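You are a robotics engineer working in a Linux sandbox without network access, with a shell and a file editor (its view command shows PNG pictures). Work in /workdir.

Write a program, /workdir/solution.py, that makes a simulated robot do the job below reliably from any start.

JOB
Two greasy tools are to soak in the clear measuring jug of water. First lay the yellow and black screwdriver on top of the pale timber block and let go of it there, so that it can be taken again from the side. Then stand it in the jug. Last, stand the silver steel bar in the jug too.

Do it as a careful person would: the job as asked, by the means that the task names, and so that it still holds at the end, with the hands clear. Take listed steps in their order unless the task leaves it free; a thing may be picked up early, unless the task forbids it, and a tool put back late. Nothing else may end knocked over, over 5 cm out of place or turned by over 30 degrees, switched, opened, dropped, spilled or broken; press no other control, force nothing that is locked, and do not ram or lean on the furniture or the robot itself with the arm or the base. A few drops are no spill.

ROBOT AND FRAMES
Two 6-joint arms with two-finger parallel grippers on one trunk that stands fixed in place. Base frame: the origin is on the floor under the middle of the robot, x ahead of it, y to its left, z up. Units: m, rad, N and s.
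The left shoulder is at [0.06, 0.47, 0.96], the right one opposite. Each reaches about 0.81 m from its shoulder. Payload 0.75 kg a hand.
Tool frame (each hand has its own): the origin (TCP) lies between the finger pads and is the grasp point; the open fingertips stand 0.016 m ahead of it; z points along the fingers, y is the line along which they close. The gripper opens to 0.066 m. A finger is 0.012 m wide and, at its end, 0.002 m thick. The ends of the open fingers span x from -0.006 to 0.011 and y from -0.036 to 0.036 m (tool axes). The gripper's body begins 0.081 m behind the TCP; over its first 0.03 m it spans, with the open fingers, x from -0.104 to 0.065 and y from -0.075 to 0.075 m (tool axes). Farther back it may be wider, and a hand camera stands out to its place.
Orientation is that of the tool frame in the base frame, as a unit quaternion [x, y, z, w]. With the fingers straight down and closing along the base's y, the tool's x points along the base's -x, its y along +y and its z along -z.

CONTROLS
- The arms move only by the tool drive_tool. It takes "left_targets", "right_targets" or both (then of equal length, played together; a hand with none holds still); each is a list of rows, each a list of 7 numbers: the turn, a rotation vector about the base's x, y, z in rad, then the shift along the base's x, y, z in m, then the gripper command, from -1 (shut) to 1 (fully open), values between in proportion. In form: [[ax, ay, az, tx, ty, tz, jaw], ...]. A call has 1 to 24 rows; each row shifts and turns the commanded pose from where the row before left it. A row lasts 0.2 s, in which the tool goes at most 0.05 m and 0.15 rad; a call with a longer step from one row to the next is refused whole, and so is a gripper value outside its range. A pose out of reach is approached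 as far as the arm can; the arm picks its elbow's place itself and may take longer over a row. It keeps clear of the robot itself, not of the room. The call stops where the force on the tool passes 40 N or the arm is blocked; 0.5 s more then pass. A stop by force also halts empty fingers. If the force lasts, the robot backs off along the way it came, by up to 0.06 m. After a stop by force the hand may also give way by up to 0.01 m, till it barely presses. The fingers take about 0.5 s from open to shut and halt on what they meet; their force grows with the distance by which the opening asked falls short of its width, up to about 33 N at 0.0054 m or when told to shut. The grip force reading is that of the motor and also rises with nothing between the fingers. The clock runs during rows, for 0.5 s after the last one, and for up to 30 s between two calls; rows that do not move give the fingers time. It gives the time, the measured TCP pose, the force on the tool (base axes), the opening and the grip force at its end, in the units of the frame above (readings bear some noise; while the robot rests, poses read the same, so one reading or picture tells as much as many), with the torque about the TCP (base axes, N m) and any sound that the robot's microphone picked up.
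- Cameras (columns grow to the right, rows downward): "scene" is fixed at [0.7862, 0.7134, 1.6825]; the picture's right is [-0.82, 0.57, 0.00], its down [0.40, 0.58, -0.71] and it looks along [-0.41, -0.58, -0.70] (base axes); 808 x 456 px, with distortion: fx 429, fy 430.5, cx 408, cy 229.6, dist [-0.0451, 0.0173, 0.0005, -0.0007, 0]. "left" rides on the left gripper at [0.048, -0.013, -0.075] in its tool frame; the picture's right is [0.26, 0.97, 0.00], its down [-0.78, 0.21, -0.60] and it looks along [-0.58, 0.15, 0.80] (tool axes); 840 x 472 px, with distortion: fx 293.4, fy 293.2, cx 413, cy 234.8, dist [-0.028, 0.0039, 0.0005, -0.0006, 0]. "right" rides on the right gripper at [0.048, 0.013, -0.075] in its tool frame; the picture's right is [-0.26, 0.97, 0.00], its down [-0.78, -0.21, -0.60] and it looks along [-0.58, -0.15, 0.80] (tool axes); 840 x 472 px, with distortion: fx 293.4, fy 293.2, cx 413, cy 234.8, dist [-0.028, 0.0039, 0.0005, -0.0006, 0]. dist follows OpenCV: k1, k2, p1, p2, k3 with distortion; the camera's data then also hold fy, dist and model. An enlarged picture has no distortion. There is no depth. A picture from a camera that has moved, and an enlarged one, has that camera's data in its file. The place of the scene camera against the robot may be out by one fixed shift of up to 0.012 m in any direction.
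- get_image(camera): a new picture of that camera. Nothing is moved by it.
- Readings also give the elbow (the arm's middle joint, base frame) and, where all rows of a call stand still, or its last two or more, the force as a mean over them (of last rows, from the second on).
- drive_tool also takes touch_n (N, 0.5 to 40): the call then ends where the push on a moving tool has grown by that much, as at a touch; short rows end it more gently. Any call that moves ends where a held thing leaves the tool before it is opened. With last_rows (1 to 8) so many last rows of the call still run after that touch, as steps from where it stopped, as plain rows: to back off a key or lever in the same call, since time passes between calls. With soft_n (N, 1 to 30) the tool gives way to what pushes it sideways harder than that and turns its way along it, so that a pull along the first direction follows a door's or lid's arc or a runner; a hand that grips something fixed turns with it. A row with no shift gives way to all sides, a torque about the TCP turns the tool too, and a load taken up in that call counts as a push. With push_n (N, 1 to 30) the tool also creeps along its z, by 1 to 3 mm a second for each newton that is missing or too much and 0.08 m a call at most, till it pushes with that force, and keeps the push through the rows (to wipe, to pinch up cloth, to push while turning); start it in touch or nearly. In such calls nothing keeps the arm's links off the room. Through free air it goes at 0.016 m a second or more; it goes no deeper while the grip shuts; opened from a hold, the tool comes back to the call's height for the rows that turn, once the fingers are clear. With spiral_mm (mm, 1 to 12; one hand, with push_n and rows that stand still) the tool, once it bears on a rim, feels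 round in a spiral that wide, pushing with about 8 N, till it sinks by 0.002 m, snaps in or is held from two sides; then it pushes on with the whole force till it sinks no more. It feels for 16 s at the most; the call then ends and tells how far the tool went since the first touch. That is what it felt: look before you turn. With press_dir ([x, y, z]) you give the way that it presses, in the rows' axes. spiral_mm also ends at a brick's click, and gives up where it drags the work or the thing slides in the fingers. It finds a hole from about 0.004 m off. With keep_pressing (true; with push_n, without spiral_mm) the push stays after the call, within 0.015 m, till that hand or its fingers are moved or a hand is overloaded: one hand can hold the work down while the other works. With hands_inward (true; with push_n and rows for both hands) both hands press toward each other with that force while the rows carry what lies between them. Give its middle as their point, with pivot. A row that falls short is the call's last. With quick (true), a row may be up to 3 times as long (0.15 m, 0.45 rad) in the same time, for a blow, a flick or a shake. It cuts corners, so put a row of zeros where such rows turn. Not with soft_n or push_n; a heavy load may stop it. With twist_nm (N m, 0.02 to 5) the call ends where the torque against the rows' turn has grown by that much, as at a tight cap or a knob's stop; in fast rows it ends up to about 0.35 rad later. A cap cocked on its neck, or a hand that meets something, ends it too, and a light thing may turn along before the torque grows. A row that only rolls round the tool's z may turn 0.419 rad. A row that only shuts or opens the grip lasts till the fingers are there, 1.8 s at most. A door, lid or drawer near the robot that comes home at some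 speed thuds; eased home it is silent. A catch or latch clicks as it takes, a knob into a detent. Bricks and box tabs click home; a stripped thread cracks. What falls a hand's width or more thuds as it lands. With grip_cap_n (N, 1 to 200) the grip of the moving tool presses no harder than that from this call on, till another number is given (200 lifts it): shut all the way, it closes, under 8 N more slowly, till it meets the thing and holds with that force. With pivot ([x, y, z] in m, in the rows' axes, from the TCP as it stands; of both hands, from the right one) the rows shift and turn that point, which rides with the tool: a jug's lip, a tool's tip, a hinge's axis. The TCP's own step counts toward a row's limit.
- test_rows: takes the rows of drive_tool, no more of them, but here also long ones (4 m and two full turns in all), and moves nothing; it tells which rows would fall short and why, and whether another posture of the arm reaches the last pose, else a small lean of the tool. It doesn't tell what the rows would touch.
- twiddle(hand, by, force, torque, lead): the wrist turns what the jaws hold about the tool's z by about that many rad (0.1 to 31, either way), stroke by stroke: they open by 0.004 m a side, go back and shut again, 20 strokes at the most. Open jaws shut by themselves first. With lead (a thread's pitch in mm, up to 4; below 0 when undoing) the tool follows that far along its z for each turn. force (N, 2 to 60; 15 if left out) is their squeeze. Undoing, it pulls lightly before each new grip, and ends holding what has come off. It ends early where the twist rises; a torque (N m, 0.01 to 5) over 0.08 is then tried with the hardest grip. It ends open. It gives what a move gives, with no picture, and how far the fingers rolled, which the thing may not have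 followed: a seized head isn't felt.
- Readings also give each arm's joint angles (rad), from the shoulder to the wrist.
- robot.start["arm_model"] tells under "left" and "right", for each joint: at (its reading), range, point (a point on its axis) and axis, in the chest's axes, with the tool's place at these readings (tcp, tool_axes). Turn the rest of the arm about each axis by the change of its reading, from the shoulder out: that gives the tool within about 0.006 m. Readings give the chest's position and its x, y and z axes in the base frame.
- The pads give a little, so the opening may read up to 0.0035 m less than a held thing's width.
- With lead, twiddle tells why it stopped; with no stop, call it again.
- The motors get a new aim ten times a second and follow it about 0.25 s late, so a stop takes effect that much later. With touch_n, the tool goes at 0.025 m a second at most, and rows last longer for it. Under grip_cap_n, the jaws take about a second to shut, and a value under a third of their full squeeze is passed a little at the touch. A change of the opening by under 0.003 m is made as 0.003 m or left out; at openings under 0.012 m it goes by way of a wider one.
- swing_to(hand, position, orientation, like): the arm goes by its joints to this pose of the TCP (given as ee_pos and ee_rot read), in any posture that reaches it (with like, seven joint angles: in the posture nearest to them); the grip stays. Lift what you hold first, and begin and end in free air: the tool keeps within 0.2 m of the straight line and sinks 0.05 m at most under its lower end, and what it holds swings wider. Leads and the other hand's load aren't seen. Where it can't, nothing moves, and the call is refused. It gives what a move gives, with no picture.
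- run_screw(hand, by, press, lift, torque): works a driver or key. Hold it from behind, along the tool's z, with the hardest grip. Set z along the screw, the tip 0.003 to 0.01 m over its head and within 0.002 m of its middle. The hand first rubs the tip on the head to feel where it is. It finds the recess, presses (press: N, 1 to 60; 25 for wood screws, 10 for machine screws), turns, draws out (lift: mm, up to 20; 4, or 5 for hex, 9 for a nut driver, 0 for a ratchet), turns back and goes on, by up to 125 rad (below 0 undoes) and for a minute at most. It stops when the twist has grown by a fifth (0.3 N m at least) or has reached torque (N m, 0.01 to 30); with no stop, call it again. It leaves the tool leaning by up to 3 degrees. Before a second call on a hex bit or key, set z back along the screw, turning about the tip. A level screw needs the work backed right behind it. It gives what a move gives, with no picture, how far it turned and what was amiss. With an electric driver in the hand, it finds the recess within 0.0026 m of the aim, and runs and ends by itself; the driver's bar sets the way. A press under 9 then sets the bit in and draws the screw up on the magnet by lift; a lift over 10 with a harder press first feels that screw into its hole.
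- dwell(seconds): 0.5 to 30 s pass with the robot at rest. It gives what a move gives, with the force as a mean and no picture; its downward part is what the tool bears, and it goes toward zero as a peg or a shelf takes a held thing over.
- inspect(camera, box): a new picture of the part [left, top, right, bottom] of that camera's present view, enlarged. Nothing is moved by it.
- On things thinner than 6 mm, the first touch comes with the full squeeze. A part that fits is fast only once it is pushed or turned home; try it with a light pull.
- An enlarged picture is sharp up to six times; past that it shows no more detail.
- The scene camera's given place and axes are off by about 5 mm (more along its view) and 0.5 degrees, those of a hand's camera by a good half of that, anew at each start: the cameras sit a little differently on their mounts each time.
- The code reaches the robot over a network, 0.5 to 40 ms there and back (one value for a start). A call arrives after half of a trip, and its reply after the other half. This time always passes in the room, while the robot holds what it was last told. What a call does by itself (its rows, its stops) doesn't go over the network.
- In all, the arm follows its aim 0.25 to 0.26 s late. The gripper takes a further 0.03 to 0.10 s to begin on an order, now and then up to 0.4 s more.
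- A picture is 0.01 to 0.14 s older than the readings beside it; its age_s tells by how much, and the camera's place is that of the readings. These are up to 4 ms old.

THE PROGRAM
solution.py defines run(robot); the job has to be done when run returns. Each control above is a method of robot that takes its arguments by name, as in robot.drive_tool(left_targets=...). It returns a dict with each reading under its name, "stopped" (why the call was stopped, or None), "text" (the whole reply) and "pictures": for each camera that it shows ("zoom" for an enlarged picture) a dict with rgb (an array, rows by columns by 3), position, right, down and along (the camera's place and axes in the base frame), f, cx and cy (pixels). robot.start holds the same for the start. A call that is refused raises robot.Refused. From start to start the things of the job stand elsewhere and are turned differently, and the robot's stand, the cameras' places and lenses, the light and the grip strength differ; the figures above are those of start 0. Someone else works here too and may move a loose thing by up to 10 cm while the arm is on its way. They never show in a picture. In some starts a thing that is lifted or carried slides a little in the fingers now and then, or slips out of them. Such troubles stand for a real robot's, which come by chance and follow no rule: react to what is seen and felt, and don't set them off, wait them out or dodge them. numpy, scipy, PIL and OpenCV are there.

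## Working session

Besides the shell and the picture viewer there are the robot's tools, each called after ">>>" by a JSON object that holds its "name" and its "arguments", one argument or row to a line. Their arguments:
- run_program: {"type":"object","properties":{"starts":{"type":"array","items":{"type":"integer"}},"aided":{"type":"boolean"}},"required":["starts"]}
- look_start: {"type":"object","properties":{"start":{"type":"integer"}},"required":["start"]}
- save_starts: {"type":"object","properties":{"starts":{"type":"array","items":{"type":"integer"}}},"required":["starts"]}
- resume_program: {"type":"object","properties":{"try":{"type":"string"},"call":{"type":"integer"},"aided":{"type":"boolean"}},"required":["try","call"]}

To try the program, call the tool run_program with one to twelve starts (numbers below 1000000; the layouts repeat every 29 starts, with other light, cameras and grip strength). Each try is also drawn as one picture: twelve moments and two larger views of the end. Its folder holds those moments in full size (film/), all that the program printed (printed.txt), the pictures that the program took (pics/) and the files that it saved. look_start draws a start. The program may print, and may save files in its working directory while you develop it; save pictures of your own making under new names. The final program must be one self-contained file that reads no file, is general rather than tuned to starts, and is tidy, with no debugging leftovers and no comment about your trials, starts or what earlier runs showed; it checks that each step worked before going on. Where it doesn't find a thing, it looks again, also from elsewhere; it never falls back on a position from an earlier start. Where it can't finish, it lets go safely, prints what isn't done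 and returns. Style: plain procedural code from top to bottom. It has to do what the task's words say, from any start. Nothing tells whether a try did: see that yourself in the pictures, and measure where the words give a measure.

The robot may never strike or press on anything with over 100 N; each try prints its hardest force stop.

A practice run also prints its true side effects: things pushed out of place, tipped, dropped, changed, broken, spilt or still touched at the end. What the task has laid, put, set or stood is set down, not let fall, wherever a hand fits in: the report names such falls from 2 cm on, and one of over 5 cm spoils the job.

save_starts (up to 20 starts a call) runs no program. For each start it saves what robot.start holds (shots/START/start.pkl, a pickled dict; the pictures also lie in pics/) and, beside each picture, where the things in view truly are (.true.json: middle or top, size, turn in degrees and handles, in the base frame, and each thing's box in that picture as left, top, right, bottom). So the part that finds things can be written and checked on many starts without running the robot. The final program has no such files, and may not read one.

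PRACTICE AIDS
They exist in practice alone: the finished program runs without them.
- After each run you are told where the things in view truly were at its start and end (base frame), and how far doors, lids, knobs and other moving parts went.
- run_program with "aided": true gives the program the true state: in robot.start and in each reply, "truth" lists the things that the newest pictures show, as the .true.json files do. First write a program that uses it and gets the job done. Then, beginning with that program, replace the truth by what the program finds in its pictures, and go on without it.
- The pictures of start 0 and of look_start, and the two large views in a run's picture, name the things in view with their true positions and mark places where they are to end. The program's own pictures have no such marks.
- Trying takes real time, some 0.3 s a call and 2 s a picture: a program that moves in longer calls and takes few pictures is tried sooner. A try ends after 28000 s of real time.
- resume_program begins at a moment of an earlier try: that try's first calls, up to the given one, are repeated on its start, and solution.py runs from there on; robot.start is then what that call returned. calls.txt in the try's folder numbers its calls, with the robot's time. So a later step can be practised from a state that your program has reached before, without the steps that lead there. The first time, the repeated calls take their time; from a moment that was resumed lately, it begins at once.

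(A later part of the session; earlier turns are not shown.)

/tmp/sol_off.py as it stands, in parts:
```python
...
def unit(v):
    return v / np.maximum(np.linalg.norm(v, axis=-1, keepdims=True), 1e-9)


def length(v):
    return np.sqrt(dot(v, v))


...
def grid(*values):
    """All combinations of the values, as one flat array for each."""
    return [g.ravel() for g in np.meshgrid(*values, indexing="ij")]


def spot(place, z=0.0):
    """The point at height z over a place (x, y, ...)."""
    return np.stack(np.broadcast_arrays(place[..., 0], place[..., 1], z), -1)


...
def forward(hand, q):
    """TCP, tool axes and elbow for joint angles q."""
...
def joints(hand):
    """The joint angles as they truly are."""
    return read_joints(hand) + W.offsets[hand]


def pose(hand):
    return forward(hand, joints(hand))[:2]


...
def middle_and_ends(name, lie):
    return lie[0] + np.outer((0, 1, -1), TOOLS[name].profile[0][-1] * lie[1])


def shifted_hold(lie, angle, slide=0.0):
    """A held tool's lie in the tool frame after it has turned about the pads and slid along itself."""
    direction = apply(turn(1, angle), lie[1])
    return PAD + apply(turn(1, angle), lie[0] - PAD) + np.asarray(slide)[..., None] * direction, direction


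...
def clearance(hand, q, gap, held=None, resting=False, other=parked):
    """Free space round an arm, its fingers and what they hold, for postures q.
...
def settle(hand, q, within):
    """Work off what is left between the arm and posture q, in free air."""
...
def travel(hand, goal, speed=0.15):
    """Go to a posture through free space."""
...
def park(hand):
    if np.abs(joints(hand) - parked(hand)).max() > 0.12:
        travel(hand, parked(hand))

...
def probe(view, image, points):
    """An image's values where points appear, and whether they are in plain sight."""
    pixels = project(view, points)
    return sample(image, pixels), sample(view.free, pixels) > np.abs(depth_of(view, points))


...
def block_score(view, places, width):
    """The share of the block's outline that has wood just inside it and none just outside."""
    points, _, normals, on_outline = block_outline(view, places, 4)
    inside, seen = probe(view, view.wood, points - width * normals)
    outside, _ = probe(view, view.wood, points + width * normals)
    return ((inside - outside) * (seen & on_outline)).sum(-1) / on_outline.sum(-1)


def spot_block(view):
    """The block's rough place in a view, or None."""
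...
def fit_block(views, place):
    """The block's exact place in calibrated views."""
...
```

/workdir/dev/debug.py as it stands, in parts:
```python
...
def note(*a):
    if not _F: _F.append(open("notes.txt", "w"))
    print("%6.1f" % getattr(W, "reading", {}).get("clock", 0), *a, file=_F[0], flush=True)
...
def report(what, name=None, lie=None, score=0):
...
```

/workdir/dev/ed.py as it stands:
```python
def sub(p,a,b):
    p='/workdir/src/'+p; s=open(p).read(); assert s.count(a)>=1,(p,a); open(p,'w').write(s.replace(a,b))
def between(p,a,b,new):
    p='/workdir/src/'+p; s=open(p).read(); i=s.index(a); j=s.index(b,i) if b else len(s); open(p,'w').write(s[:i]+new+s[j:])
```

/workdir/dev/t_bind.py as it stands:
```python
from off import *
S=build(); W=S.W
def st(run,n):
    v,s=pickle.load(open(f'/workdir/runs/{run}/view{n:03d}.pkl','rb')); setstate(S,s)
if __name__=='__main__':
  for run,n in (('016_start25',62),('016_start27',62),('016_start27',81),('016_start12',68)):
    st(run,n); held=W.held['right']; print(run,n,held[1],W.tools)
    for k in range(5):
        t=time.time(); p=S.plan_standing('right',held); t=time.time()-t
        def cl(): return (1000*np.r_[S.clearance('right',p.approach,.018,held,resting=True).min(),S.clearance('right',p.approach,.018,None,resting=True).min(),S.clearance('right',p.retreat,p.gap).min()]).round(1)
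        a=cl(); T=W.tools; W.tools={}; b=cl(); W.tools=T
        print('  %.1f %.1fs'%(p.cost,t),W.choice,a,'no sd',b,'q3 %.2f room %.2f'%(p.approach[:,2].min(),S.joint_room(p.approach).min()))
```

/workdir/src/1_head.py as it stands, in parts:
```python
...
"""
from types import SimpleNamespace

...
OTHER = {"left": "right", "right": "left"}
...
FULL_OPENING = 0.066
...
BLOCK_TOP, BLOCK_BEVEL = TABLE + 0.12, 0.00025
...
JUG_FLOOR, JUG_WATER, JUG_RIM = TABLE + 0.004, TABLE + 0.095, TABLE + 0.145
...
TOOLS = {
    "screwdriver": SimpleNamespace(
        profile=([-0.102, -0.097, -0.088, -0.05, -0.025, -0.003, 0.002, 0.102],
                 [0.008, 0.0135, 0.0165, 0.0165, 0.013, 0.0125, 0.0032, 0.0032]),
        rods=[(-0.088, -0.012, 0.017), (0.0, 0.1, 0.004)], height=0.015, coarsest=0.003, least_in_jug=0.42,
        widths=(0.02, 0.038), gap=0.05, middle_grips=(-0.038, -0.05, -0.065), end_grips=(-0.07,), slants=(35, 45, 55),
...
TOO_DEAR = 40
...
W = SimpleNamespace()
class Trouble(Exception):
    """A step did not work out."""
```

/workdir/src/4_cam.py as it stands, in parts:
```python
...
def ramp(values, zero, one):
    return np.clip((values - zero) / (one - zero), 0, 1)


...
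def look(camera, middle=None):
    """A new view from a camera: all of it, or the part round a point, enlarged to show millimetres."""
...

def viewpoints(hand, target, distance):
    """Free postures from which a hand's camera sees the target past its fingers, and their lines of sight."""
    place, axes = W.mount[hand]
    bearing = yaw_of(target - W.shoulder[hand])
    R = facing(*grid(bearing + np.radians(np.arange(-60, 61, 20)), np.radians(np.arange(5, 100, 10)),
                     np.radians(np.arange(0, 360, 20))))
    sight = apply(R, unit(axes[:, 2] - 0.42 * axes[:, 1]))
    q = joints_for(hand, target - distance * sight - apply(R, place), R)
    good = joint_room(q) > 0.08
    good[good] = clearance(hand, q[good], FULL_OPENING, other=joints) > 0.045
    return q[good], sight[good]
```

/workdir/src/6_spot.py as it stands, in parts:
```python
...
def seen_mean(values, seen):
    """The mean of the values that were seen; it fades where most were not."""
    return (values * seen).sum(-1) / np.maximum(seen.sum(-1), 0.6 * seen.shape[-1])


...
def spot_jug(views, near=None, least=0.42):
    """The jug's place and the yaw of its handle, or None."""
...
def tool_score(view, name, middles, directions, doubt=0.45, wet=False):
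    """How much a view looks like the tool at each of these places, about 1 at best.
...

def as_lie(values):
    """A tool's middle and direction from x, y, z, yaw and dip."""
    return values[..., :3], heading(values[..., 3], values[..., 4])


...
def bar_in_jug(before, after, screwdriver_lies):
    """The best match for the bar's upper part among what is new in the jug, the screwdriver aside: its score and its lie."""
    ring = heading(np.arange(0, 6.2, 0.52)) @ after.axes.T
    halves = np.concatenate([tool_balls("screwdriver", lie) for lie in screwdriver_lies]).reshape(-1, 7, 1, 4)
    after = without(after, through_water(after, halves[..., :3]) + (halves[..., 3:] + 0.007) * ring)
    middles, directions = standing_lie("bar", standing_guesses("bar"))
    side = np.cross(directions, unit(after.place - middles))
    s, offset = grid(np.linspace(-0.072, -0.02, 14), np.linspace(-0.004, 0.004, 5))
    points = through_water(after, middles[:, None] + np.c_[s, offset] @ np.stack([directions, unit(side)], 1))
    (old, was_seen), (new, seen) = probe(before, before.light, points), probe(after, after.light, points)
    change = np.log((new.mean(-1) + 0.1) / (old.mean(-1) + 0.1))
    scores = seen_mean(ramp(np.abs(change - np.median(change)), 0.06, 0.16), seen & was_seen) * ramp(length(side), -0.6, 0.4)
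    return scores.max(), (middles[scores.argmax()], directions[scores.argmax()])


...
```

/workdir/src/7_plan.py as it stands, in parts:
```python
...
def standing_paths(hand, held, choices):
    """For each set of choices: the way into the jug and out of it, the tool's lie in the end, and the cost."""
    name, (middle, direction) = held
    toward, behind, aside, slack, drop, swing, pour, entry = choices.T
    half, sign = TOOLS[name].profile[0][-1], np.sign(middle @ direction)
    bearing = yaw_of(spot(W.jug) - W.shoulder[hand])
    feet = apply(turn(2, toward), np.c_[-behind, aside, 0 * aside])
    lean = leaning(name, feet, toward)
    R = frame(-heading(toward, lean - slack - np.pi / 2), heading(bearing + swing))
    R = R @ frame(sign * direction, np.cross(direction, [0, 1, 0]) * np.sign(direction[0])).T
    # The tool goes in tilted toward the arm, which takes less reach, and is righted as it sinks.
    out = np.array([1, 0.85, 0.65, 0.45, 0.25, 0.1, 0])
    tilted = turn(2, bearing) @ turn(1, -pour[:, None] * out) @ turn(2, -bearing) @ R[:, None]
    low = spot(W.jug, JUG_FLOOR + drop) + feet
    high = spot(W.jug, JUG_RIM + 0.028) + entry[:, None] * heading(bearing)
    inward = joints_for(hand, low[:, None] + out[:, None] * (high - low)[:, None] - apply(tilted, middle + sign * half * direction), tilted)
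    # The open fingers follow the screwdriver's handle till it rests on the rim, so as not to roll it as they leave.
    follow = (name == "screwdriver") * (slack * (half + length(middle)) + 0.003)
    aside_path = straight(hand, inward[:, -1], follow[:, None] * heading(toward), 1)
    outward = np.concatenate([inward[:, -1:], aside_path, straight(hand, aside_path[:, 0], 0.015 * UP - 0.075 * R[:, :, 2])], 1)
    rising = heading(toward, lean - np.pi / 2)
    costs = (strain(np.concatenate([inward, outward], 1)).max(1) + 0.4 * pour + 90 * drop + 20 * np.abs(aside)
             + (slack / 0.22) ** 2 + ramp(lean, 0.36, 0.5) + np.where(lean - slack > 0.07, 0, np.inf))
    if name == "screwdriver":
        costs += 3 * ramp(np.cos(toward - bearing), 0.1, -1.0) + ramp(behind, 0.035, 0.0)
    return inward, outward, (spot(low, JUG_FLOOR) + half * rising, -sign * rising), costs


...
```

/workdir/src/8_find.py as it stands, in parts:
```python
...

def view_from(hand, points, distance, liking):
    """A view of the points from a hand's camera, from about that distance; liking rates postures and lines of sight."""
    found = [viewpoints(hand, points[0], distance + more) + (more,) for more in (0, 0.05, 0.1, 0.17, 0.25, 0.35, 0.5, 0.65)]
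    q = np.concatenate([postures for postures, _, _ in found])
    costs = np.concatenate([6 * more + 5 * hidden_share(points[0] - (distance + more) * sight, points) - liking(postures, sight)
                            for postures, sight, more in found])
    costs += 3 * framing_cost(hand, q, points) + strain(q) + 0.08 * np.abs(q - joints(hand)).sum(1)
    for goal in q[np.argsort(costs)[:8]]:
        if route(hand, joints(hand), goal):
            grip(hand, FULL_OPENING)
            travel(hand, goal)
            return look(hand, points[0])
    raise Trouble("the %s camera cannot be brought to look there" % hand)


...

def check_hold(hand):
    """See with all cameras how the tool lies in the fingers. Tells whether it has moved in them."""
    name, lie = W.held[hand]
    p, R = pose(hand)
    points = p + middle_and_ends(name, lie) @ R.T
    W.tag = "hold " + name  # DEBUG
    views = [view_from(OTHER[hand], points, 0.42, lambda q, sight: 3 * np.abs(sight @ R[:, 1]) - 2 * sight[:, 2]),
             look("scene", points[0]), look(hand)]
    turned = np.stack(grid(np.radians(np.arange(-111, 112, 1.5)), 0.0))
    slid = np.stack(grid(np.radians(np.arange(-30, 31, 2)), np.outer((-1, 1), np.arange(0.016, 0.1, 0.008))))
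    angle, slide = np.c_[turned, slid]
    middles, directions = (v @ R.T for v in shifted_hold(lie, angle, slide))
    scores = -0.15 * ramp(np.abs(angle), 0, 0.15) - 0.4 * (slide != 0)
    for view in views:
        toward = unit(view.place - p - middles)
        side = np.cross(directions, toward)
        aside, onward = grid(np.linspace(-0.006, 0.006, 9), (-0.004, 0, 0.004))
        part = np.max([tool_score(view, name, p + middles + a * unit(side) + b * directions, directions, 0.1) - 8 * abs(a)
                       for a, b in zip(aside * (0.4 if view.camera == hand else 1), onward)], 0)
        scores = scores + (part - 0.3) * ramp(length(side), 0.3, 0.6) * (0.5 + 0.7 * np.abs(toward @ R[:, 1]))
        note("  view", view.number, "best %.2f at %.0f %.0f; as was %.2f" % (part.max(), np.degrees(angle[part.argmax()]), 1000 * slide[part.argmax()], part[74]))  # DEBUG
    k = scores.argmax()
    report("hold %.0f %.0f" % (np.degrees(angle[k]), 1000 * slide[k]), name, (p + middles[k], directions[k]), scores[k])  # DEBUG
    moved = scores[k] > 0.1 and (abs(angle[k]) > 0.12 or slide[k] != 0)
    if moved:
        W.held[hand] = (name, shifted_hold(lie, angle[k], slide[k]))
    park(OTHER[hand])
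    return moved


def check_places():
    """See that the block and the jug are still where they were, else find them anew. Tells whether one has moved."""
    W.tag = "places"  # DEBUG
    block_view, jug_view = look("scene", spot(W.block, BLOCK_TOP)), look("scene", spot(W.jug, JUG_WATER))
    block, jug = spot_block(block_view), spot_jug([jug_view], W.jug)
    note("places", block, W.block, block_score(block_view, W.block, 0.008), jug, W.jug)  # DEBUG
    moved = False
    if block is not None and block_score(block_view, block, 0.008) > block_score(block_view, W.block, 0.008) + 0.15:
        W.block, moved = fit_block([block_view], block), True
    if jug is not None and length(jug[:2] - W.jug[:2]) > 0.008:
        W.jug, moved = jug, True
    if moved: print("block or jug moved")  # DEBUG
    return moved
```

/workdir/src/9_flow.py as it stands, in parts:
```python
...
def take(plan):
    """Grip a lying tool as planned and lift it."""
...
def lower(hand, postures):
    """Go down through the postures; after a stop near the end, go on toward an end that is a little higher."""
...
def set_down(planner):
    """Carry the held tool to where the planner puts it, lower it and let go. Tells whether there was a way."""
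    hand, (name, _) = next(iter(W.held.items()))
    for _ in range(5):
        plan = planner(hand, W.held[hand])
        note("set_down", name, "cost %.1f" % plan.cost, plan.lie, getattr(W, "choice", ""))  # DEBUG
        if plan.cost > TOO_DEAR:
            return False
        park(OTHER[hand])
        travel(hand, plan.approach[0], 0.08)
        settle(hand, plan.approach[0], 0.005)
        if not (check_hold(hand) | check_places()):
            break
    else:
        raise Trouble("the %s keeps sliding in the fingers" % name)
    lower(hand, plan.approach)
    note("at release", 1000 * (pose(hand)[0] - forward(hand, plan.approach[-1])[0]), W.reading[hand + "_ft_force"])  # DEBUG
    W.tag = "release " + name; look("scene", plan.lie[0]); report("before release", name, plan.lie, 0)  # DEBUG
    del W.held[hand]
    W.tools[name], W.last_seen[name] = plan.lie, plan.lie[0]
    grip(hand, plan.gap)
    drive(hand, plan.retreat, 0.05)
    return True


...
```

View /workdir/pics/a.png

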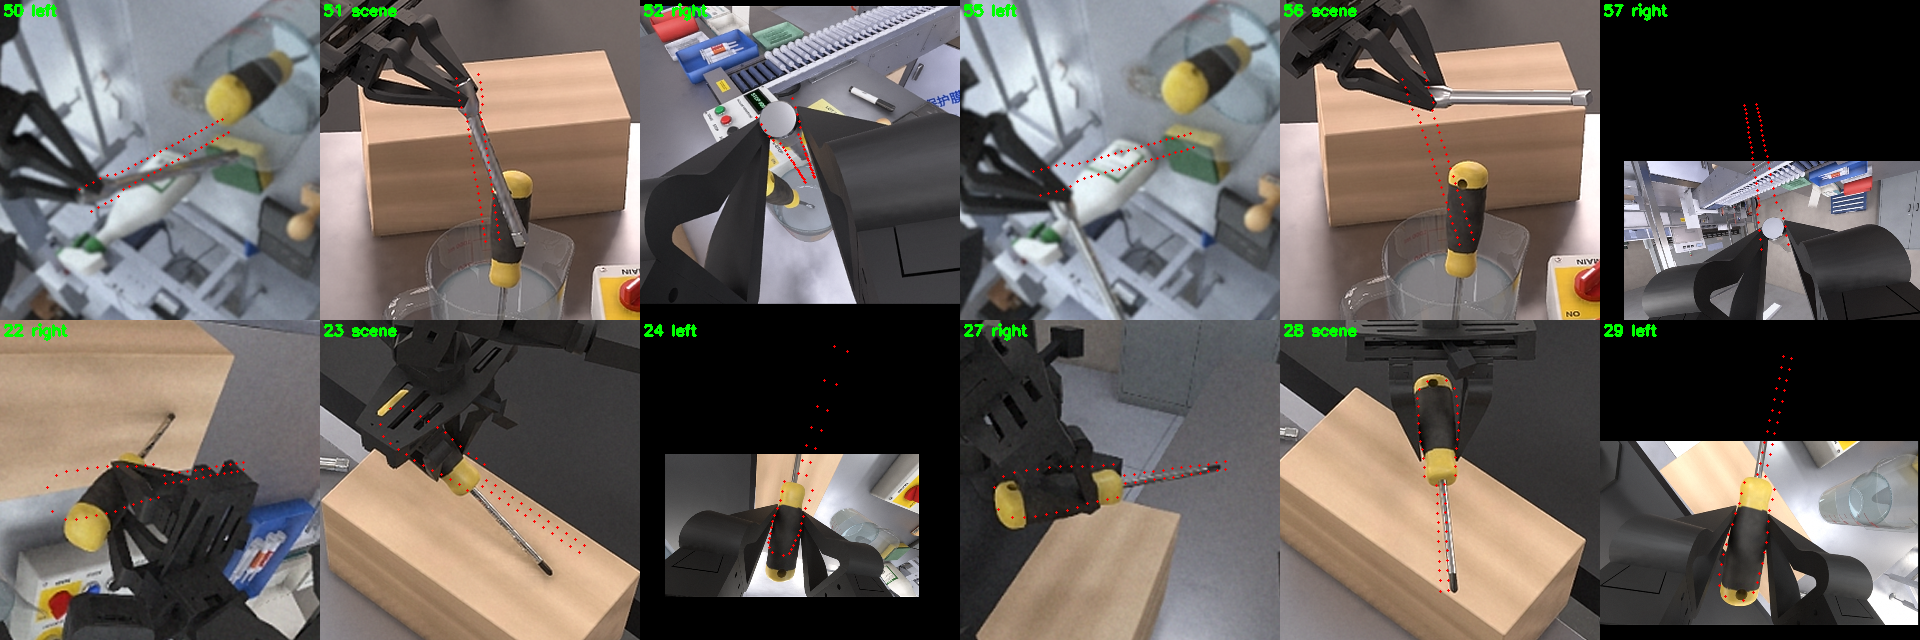

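```bash
cd /workdir/dev && cat > /tmp/e9.py <<'EOF'
from ed import *
sub('4_cam.py','def viewpoints(hand, target, distance):','def viewpoints(hand, target, distance, coming):')
sub('4_cam.py','''    good[good] = clearance(hand, q[good], FULL_OPENING, other=joints) > 0.045
''','''    for other in {joints, coming}:
        good[good] = clearance(hand, q[good], FULL_OPENING, other=other) > 0.045
''')
between('8_find.py','def view_from(','    q = np.concatenate([postures','''def view_from(hand, points, distance, liking, coming=joints):
    """A view of the points from a hand's camera, from about that distance.

    Liking rates postures and lines of sight; coming gives the posture that the other arm is about to take.
    """
    found = [viewpoints(hand, points[0], distance + more, coming) + (more,) for more in (0, 0.05, 0.1, 0.17, 0.25, 0.35, 0.5, 0.65)]
''')
sub('6_spot.py','''    (old, was_seen), (new, seen) = probe(before, before.light, points), probe(after, after.light, points)
    change = np.log((new.mean(-1) + 0.1) / (old.mean(-1) + 0.1))
    scores = seen_mean(ramp(np.abs(change - np.median(change)), 0.06, 0.16), seen & was_seen) * ramp''','''    scores = seen_mean(*newness(before, after, points)) * ramp''')
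sub('6_spot.py','def as_lie(','''def newness(before, after, points):
    """How much, from 0 to 1, points have changed between two views from one place, and whether they are in plain sight."""
    (old, was_seen), (new, seen) = probe(before, before.light, points), probe(after, after.light, points)
    change = np.log((new + 0.1) / (old + 0.1))
    seen &= was_seen
    exposure = np.median(change[seen]) if seen.any() else 0
    return ramp(np.abs(change - exposure).mean(-1), 0.06, 0.16), seen


def arrival_score(before, after, name, middles, directions):
    """How well, up to 1, what is new in a view has the tool's outline at each of these places."""
    along, radii = TOOLS[name].profile
    s, sign = grid(np.linspace(along[0] + 0.005, along[-1] - 0.005, 20), (-1, 1))
    axes = np.stack([directions, unit(np.cross(directions, after.place - middles))], -2)
    radius = np.interp(s, along, radii)
    lines = [middles[..., None, :] + np.c_[s, sign * offset] @ axes for offset in (0.2 * radius, 0.7 * radius, radius + 0.005)]
    inner, outer, beside = seen_mean(*newness(before, after, np.array(lines)))
    return (inner + outer) / 2 - beside


def as_lie(''')
between('8_find.py','def check_hold(','def check_places(','''def watch(hand, q):
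    """Views, from the other hand and from the scene camera, of where the held tool is in posture q."""
    p, R, _ = forward(hand, q)
    points = p + middle_and_ends(*W.held[hand]) @ R.T
    W.tag = "watch " + W.held[hand][0]  # DEBUG
    return [view_from(OTHER[hand], points, 0.42, lambda _, sight: 3 * np.abs(sight @ R[:, 1]) - 2 * sight[:, 2], lambda _: q),
            look("scene", points[0])]


def fit_hold(hand, views, before):
    """By which angle and length the held tool has turned and slid, judging by these views and the earlier ones."""
    name, lie = W.held[hand]
    p, R = pose(hand)
    turned = np.stack(grid(np.radians(np.arange(-111, 112, 1.5)), 0.0))
    slid = np.stack(grid(np.radians(np.arange(-30, 31, 2)), np.outer((-1, 1), np.arange(0.016, 0.1, 0.008))))
    angle, slide = np.c_[turned, slid]
    middles, directions = (v @ R.T for v in shifted_hold(lie, angle, slide))
    aside, onward = (v[:, None, None] for v in grid(np.linspace(-0.006, 0.006, 9), (-0.004, 0, 0.004)))
    scores = -0.1 * ramp(np.abs(angle), 0, 0.15) - 0.2 * np.abs(angle) - 0.4 * (slide != 0)
    for view, earlier in zip_longest(views, before):
        toward = unit(view.place - p - middles)
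        side = np.cross(directions, toward)
        off = aside * (0.4 if view.camera == hand else 1)
        places = np.broadcast_arrays(p + middles + off * unit(side) + onward * directions, directions)
        parts = tool_score(view, name, *places, 0.1) - 0.3 - 8 * np.abs(off[..., 0])
        note("  view", view.number, "best %.2f at %.0f %.0f; as was %.2f" % (parts.max(), np.degrees(angle[parts.max(0).argmax()]), 1000 * slide[parts.max(0).argmax()], parts[:, 74].max()))  # DEBUG
        if earlier:
            parts += arrival_score(earlier, view, name, *places) - 0.15
            x = arrival_score(earlier, view, name, *places); note("  new ", view.number, "best %.2f at %.0f %.0f; as was %.2f" % (x.max(), np.degrees(angle[x.max(0).argmax()]), 1000 * slide[x.max(0).argmax()], x[:, 74].max()))  # DEBUG
        scores = scores + parts.max(0) * ramp(length(side), 0.3, 0.6) * (0.5 + 0.7 * np.abs(toward @ R[:, 1]))
    k = scores.argmax()
    W.margin = scores[k], scores[k] - scores[(np.abs(angle - angle[k]) > 0.2) | (slide != slide[k])].max()  # DEBUG
    report("hold %.0f %.0f margin %.2f" % (np.degrees(angle[k]), 1000 * slide[k], W.margin[1]), name, (p + middles[k], directions[k]), scores[k])  # DEBUG
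    return (angle[k], slide[k]) if scores[k] > 0.1 else (0.0, 0.0)


def check_hold(hand, before=()):
    """See with all cameras how the tool lies in the fingers. Tells whether it has moved in them."""
    name, lie = W.held[hand]
    p, R = pose(hand)
    W.tag = "hold " + name  # DEBUG
    views = [look(view.camera, p + R @ lie[0]) for view in before] or watch(hand, joints(hand))
    W.tag = "hold " + name; W.hold_views = [v.number for v in views], [v.number for v in before]  # DEBUG
    angle, slide = fit_hold(hand, views + [look(hand)], before)
    moved = abs(angle) > 0.12 or slide != 0
    if moved:
        W.held[hand] = (name, shifted_hold(lie, angle, slide))
    return moved


''')
sub('1_head.py','from types import SimpleNamespace','from itertools import zip_longest\nfrom types import SimpleNamespace')
between('8_find.py','def check_places(',None,'''def check_places():
    """See that the block and the jug are still where they were, else note where they are now."""
    W.tag = "places"  # DEBUG
    block_view, jug_view = look("scene", spot(W.block, BLOCK_TOP)), look("scene", spot(W.jug, JUG_WATER))
    block, jug = spot_block(block_view), spot_jug([jug_view], W.jug)
    note("places", block, W.block, block_score(block_view, W.block, 0.008), jug, W.jug)  # DEBUG
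    if block is not None and block_score(block_view, block, 0.008) > block_score(block_view, W.block, 0.008) + 0.15:
        W.block = fit_block([block_view], block)
        raise Trouble("the block has been moved")
    if jug is not None and length(jug[:2] - W.jug[:2]) > 0.008:
        W.jug = jug
        raise Trouble("the jug has been moved")
''')
between('9_flow.py','    hand, (name, _) = next(iter(W.held.items()))','    lower(hand, plan.approach)','''    hand, (name, _) = next(iter(W.held.items()))
    before = None
    for _ in range(5):
        plan = planner(hand, W.held[hand])
        note("set_down", name, "cost %.1f" % plan.cost, plan.lie, getattr(W, "choice", ""))  # DEBUG
        if plan.cost > TOO_DEAR:
            return False
        above = plan.approach[0]
        if before is None or clearance(hand, above, plan.gap, W.held[hand], other=joints) < 0.015:
            before = watch(hand, above)
        travel(hand, above, 0.08)
        settle(hand, above, 0.005)
        if not check_hold(hand, before):
            break
    else:
        raise Trouble("the %s keeps sliding in the fingers" % name)
    park(OTHER[hand])
    check_places()
''')
sub('7_plan.py','''    if name == "screwdriver":
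        costs += 3''','''    # Should the tool swing down in the fingers, it had best still hang over the jug's mouth.
    costs += ramp(length(forward(hand, inward[:, 0])[0][:, :2] - W.jug[:2]), 0.035, 0.1)
    if name == "screwdriver":
        costs += 3''')
EOF
PYTHONPATH=. python /tmp/e9.py; cd ..; ./build.sh; cd dev; python t_bind.py | cut -c1-140 | sed -n '2,3p;8,9p;20,21p'
```

```text
1732 solution.py
  6.0 1.9s [3.13  0.013 0.032 0.221 0.015 0.31  0.269 0.017] [4.9 5.3 4.7] no sd [5.3 5.3 4.7] q3 1.08 room 0.28
  6.4 1.7s [-3.128  0.017  0.031  0.248  0.015  0.344  0.281  0.011] [5.6 5.6 4.7] no sd [5.6 5.6 4.7] q3 1.09 room 0.27
  6.4 1.6s [-2.679  0.008 -0.02   0.197  0.014 -0.148  0.23   0.01 ] [3.9 3.9 4.1] no sd [3.9 3.9 4.9] q3 0.83 room 0.23
  6.0 1.4s [-2.804  0.005 -0.02   0.187  0.015 -0.098  0.202  0.007] [4.7 4.7 4.7] no sd [4.7 4.7 4.7] q3 0.81 room 0.29
  3.6 0.8s [-1.198  0.007  0.023  0.118  0.013 -0.565  0.25   0.018] [10.7 11.7 10.1] no sd [14.2 14.2 10.1] q3 0.83 room 0.31
  3.3 0.9s [-1.214  0.013  0.029  0.13   0.009 -0.544  0.221  0.018] [11.5 11.5 10.4] no sd [12.1 13.7 10.4] q3 0.79 room 0.27
```

>>> {"name": "run_program", "arguments": {
  "starts": [110,95,2,1],
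  "aided": true
}}

```text
start 110: the program ran to its end; ended at 1492 s after 653 calls; force stops 0; side effects: none; picture: runs/018_start110/film.png
truly, at the start (base frame, m): cross screwdriver middle [0.302, 0.414, 0.875], turned -146.0 degrees; small pale timber block middle [0.302, -0.03, 0.92], turned 96.0 degrees; measuring jug middle [0.58, -0.052, 0.932], turned -69.0 degrees; extension bar middle [0.302, -0.204, 0.869], turned 12.0 degrees; conveyor start button middle [0.532, 0.27, 0.929], slid to -0.0 (shut 0.0, open 0.004); conveyor stop button middle [0.532, 0.228, 0.929], slid to -0.0 (shut 0.0, open 0.004); jog button middle [0.532, 0.186, 0.929], slid to -0.0 (shut 0.0, open 0.004); syringe plunger middle [0.63, 0.572, 0.876], slid to -0.0 (shut 0.0, open 0.066)
truly, at the end (base frame, m): cross screwdriver middle [0.58, -0.046, 0.952], turned 64.0 degrees; small pale timber block middle [0.302, -0.03, 0.92], turned 96.0 degrees; measuring jug middle [0.58, -0.052, 0.932], turned -69.0 degrees; conveyor start button middle [0.532, 0.27, 0.929], slid to -0.0 (shut 0.0, open 0.004); syringe plunger middle [0.63, 0.572, 0.876], slid to -0.0 (shut 0.0, open 0.066); syringe plunger middle [0.633, 0.603, 0.876], slid to -0.0 (shut 0.0, open 0.066); conveyor stop button middle [0.532, 0.228, 0.929], slid to -0.0 (shut 0.0, open 0.004); syringe middle [0.651, 0.571, 0.875], turned -98.0 degrees; syringe plunger middle [0.636, 0.631, 0.876], slid to -0.0 (shut 0.0, open 0.066)
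truly, parts that move: conveyor start button slides from 0 (shut) to 4 (open) mm: -0 at the start, -0 to -0 on the way, -0 at the end; conveyor stop button slides from 0 (shut) to 4 (open) mm: -0 at the start, -0 to -0 on the way, -0 at the end; jog button slides from 0 (shut) to 4 (open) mm: -0 at the start, -0 to -0 on the way, -0 at the end; syringe plunger slides from 0 (shut) to 66 (open) mm: -0 at the start, -0 to -0 on the way, -0 at the end; counter zero button slides from 0 (shut) to 4 (open) mm: -0 at the start, -0 to -0 on the way, -0 at the end; line main switch turns from 0 (shut) to 90 (open) degrees: 90 at the start, 90 to 90 on the way, 90 at the end; speed dial turns from 0 (shut) to 100 (open) degrees: 50 at the start, 50 to 50 on the way, 50 at the end; conveyor emergency stop slides from 0 (shut) to 8 (open) mm: 0 at the start, 0 to 0 on the way, 0 at the end
trouble: the bar is not to be seen in the jug
trouble: the bar is not to be found
trouble: the bar is not to be found
trouble: the bar is not to be found
trouble: the bar is not to be found
trouble: the bar is not to be found
trouble: the bar is not to be found
trouble: the bar is not to be found
Not done: standing the bar in the jug (the bar is not to be found).

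start 95: the program ran to its end; ended at 353 s after 149 calls; force stops 0; side effects: none; picture: runs/018_start95/film.png
truly, at the start (base frame, m): cross screwdriver middle [0.524, 0.447, 0.875], turned -59.0 degrees; small pale timber block middle [0.297, 0.105, 0.92], turned 92.0 degrees; measuring jug middle [0.531, -0.017, 0.932], turned -72.0 degrees; extension bar middle [0.307, -0.15, 0.869], turned 126.0 degrees; jog button middle [0.582, 0.236, 0.929], slid to -0.0 (shut 0.0, open 0.004); counter zero button middle [0.582, 0.194, 0.929], slid to -0.0 (shut 0.0, open 0.004); conveyor stop button middle [0.582, 0.278, 0.929], slid to -0.0 (shut 0.0, open 0.004); line main switch middle [0.588, 0.142, 0.932], turned to 90.0 degrees (shut 0.0, open 90.0); conveyor start button middle [0.582, 0.32, 0.929], slid to -0.0 (shut 0.0, open 0.004)
truly, at the end (base frame, m): cross screwdriver middle [0.532, -0.013, 0.953], turned 54.0 degrees; small pale timber block middle [0.297, 0.105, 0.92], turned 92.0 degrees; measuring jug middle [0.531, -0.017, 0.932], turned -72.0 degrees; extension bar middle [0.494, -0.008, 0.935], turned 83.0 degrees; conveyor start button middle [0.582, 0.32, 0.929], slid to -0.0 (shut 0.0, open 0.004)
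truly, parts that move: jog button slides from 0 (shut) to 4 (open) mm: -0 at the start, -0 to -0 on the way, -0 at the end; counter zero button slides from 0 (shut) to 4 (open) mm: -0 at the start, -0 to -0 on the way, -0 at the end; conveyor stop button slides from 0 (shut) to 4 (open) mm: -0 at the start, -0 to -0 on the way, -0 at the end; line main switch turns from 0 (shut) to 90 (open) degrees: 90 at the start, 90 to 90 on the way, 90 at the end; conveyor start button slides from 0 (shut) to 4 (open) mm: -0 at the start, -0 to -0 on the way, -0 at the end; speed dial turns from 0 (shut) to 100 (open) degrees: 50 at the start, 50 to 50 on the way, 50 at the end; conveyor emergency stop slides from 0 (shut) to 8 (open) mm: 0 at the start, 0 to 0 on the way, 0 at the end; loading table right drawer slides from 0 (shut) to 340 (open) mm: 0 at the start, 0 to 0 on the way, 0 at the end

start 2: the program ran to its end; ended at 388 s after 176 calls; force stops 0; side effects: none; picture: runs/018_start2/film.png
truly, at the start (base frame, m): cross screwdriver middle [0.351, 0.388, 0.875], turned 71.0 degrees; small pale timber block middle [0.319, 0.128, 0.92], turned 156.0 degrees; measuring jug middle [0.569, -0.155, 0.932], turned -116.0 degrees; extension bar middle [0.268, -0.247, 0.869], turned 62.0 degrees; counter zero button middle [0.532, 0.144, 0.929], slid to -0.0 (shut 0.0, open 0.004); jog button middle [0.532, 0.186, 0.929], slid to -0.0 (shut 0.0, open 0.004); line main switch middle [0.538, 0.092, 0.932], turned to 90.0 degrees (shut 0.0, open 90.0); conveyor stop button middle [0.532, 0.228, 0.929], slid to -0.0 (shut 0.0, open 0.004); conveyor start button middle [0.532, 0.27, 0.929], slid to -0.0 (shut 0.0, open 0.004); speed dial middle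 [0.617, 0.16, 0.933], turned to 50.0 degrees (shut 0.0, open 100.0); conveyor emergency stop middle [0.63, 0.092, 0.951], slid to 0.0 (shut 0.0, open 0.008)
truly, at the end (base frame, m): cross screwdriver middle [0.552, -0.125, 0.959], turned 0.0 degrees; small pale timber block middle [0.319, 0.128, 0.92], turned 156.0 degrees; measuring jug middle [0.57, -0.155, 0.932], turned -116.0 degrees; extension bar middle [0.593, -0.138, 0.927], turned -98.0 degrees; conveyor start button middle [0.532, 0.27, 0.929], slid to -0.0 (shut 0.0, open 0.004); syringe plunger middle [0.63, 0.572, 0.876], slid to -0.0 (shut 0.0, open 0.066); syringe plunger middle [0.633, 0.603, 0.876], slid to -0.0 (shut 0.0, open 0.066); conveyor stop button middle [0.532, 0.228, 0.929], slid to -0.0 (shut 0.0, open 0.004)
truly, parts that move: counter zero button slides from 0 (shut) to 4 (open) mm: -0 at the start, -0 to -0 on the way, -0 at the end; jog button slides from 0 (shut) to 4 (open) mm: -0 at the start, -0 to -0 on the way, -0 at the end; line main switch turns from 0 (shut) to 90 (open) degrees: 90 at the start, 90 to 90 on the way, 90 at the end; conveyor stop button slides from 0 (shut) to 4 (open) mm: -0 at the start, -0 to -0 on the way, -0 at the end; conveyor start button slides from 0 (shut) to 4 (open) mm: -0 at the start, -0 to -0 on the way, -0 at the end; speed dial turns from 0 (shut) to 100 (open) degrees: 50 at the start, 50 to 50 on the way, 50 at the end; conveyor emergency stop slides from 0 (shut) to 8 (open) mm: 0 at the start, 0 to 0 on the way, 0 at the end; syringe plunger slides from 0 (shut) to 66 (open) mm: -0 at the start, -0 to -0 on the way, -0 at the end
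trouble: the screwdriver slipped out of the fingers

start 1: the program ran to its end; ended at 412 s after 192 calls; force stops 0; side effects: none; picture: runs/018_start1/film.png
truly, at the start (base frame, m): cross screwdriver middle [0.38, 0.422, 0.875], turned -164.0 degrees; small pale timber block middle [0.34, 0.08, 0.92], turned -90.0 degrees; measuring jug middle [0.508, -0.045, 0.932], turned 110.0 degrees; extension bar middle [0.308, -0.148, 0.869], turned 82.0 degrees; jog button middle [0.582, 0.186, 0.929], slid to -0.0 (shut 0.0, open 0.004); conveyor stop button middle [0.582, 0.228, 0.929], slid to -0.0 (shut 0.0, open 0.004); counter zero button middle [0.582, 0.144, 0.929], slid to -0.0 (shut 0.0, open 0.004); conveyor start button middle [0.582, 0.27, 0.929], slid to -0.0 (shut 0.0, open 0.004); line main switch middle [0.588, 0.092, 0.932], turned to 90.0 degrees (shut 0.0, open 90.0)
truly, at the end (base frame, m): cross screwdriver middle [0.5, -0.043, 0.962], turned -40.0 degrees; small pale timber block middle [0.34, 0.08, 0.92], turned -90.0 degrees; measuring jug middle [0.508, -0.045, 0.932], turned 110.0 degrees; extension bar middle [0.522, -0.044, 0.934], turned -102.0 degrees; conveyor start button middle [0.582, 0.27, 0.929], slid to -0.0 (shut 0.0, open 0.004)
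truly, parts that move: jog button slides from 0 (shut) to 4 (open) mm: -0 at the start, -0 to -0 on the way, -0 at the end; conveyor stop button slides from 0 (shut) to 4 (open) mm: -0 at the start, -0 to -0 on the way, -0 at the end; counter zero button slides from 0 (shut) to 4 (open) mm: -0 at the start, -0 to -0 on the way, -0 at the end; conveyor start button slides from 0 (shut) to 4 (open) mm: -0 at the start, -0 to -0 on the way, -0 at the end; line main switch turns from 0 (shut) to 90 (open) degrees: 90 at the start, 90 to 90 on the way, 90 at the end; speed dial turns from 0 (shut) to 100 (open) degrees: 50 at the start, 50 to 50 on the way, 50 at the end; conveyor emergency stop slides from 0 (shut) to 8 (open) mm: 0 at the start, 0 to 0 on the way, 0 at the end; loading table right drawer slides from 0 (shut) to 340 (open) mm: 0 at the start, 0 to 0 on the way, 0 at the end
trouble: the screwdriver slipped out of the fingers
trouble: the bar slipped out of the fingers
```

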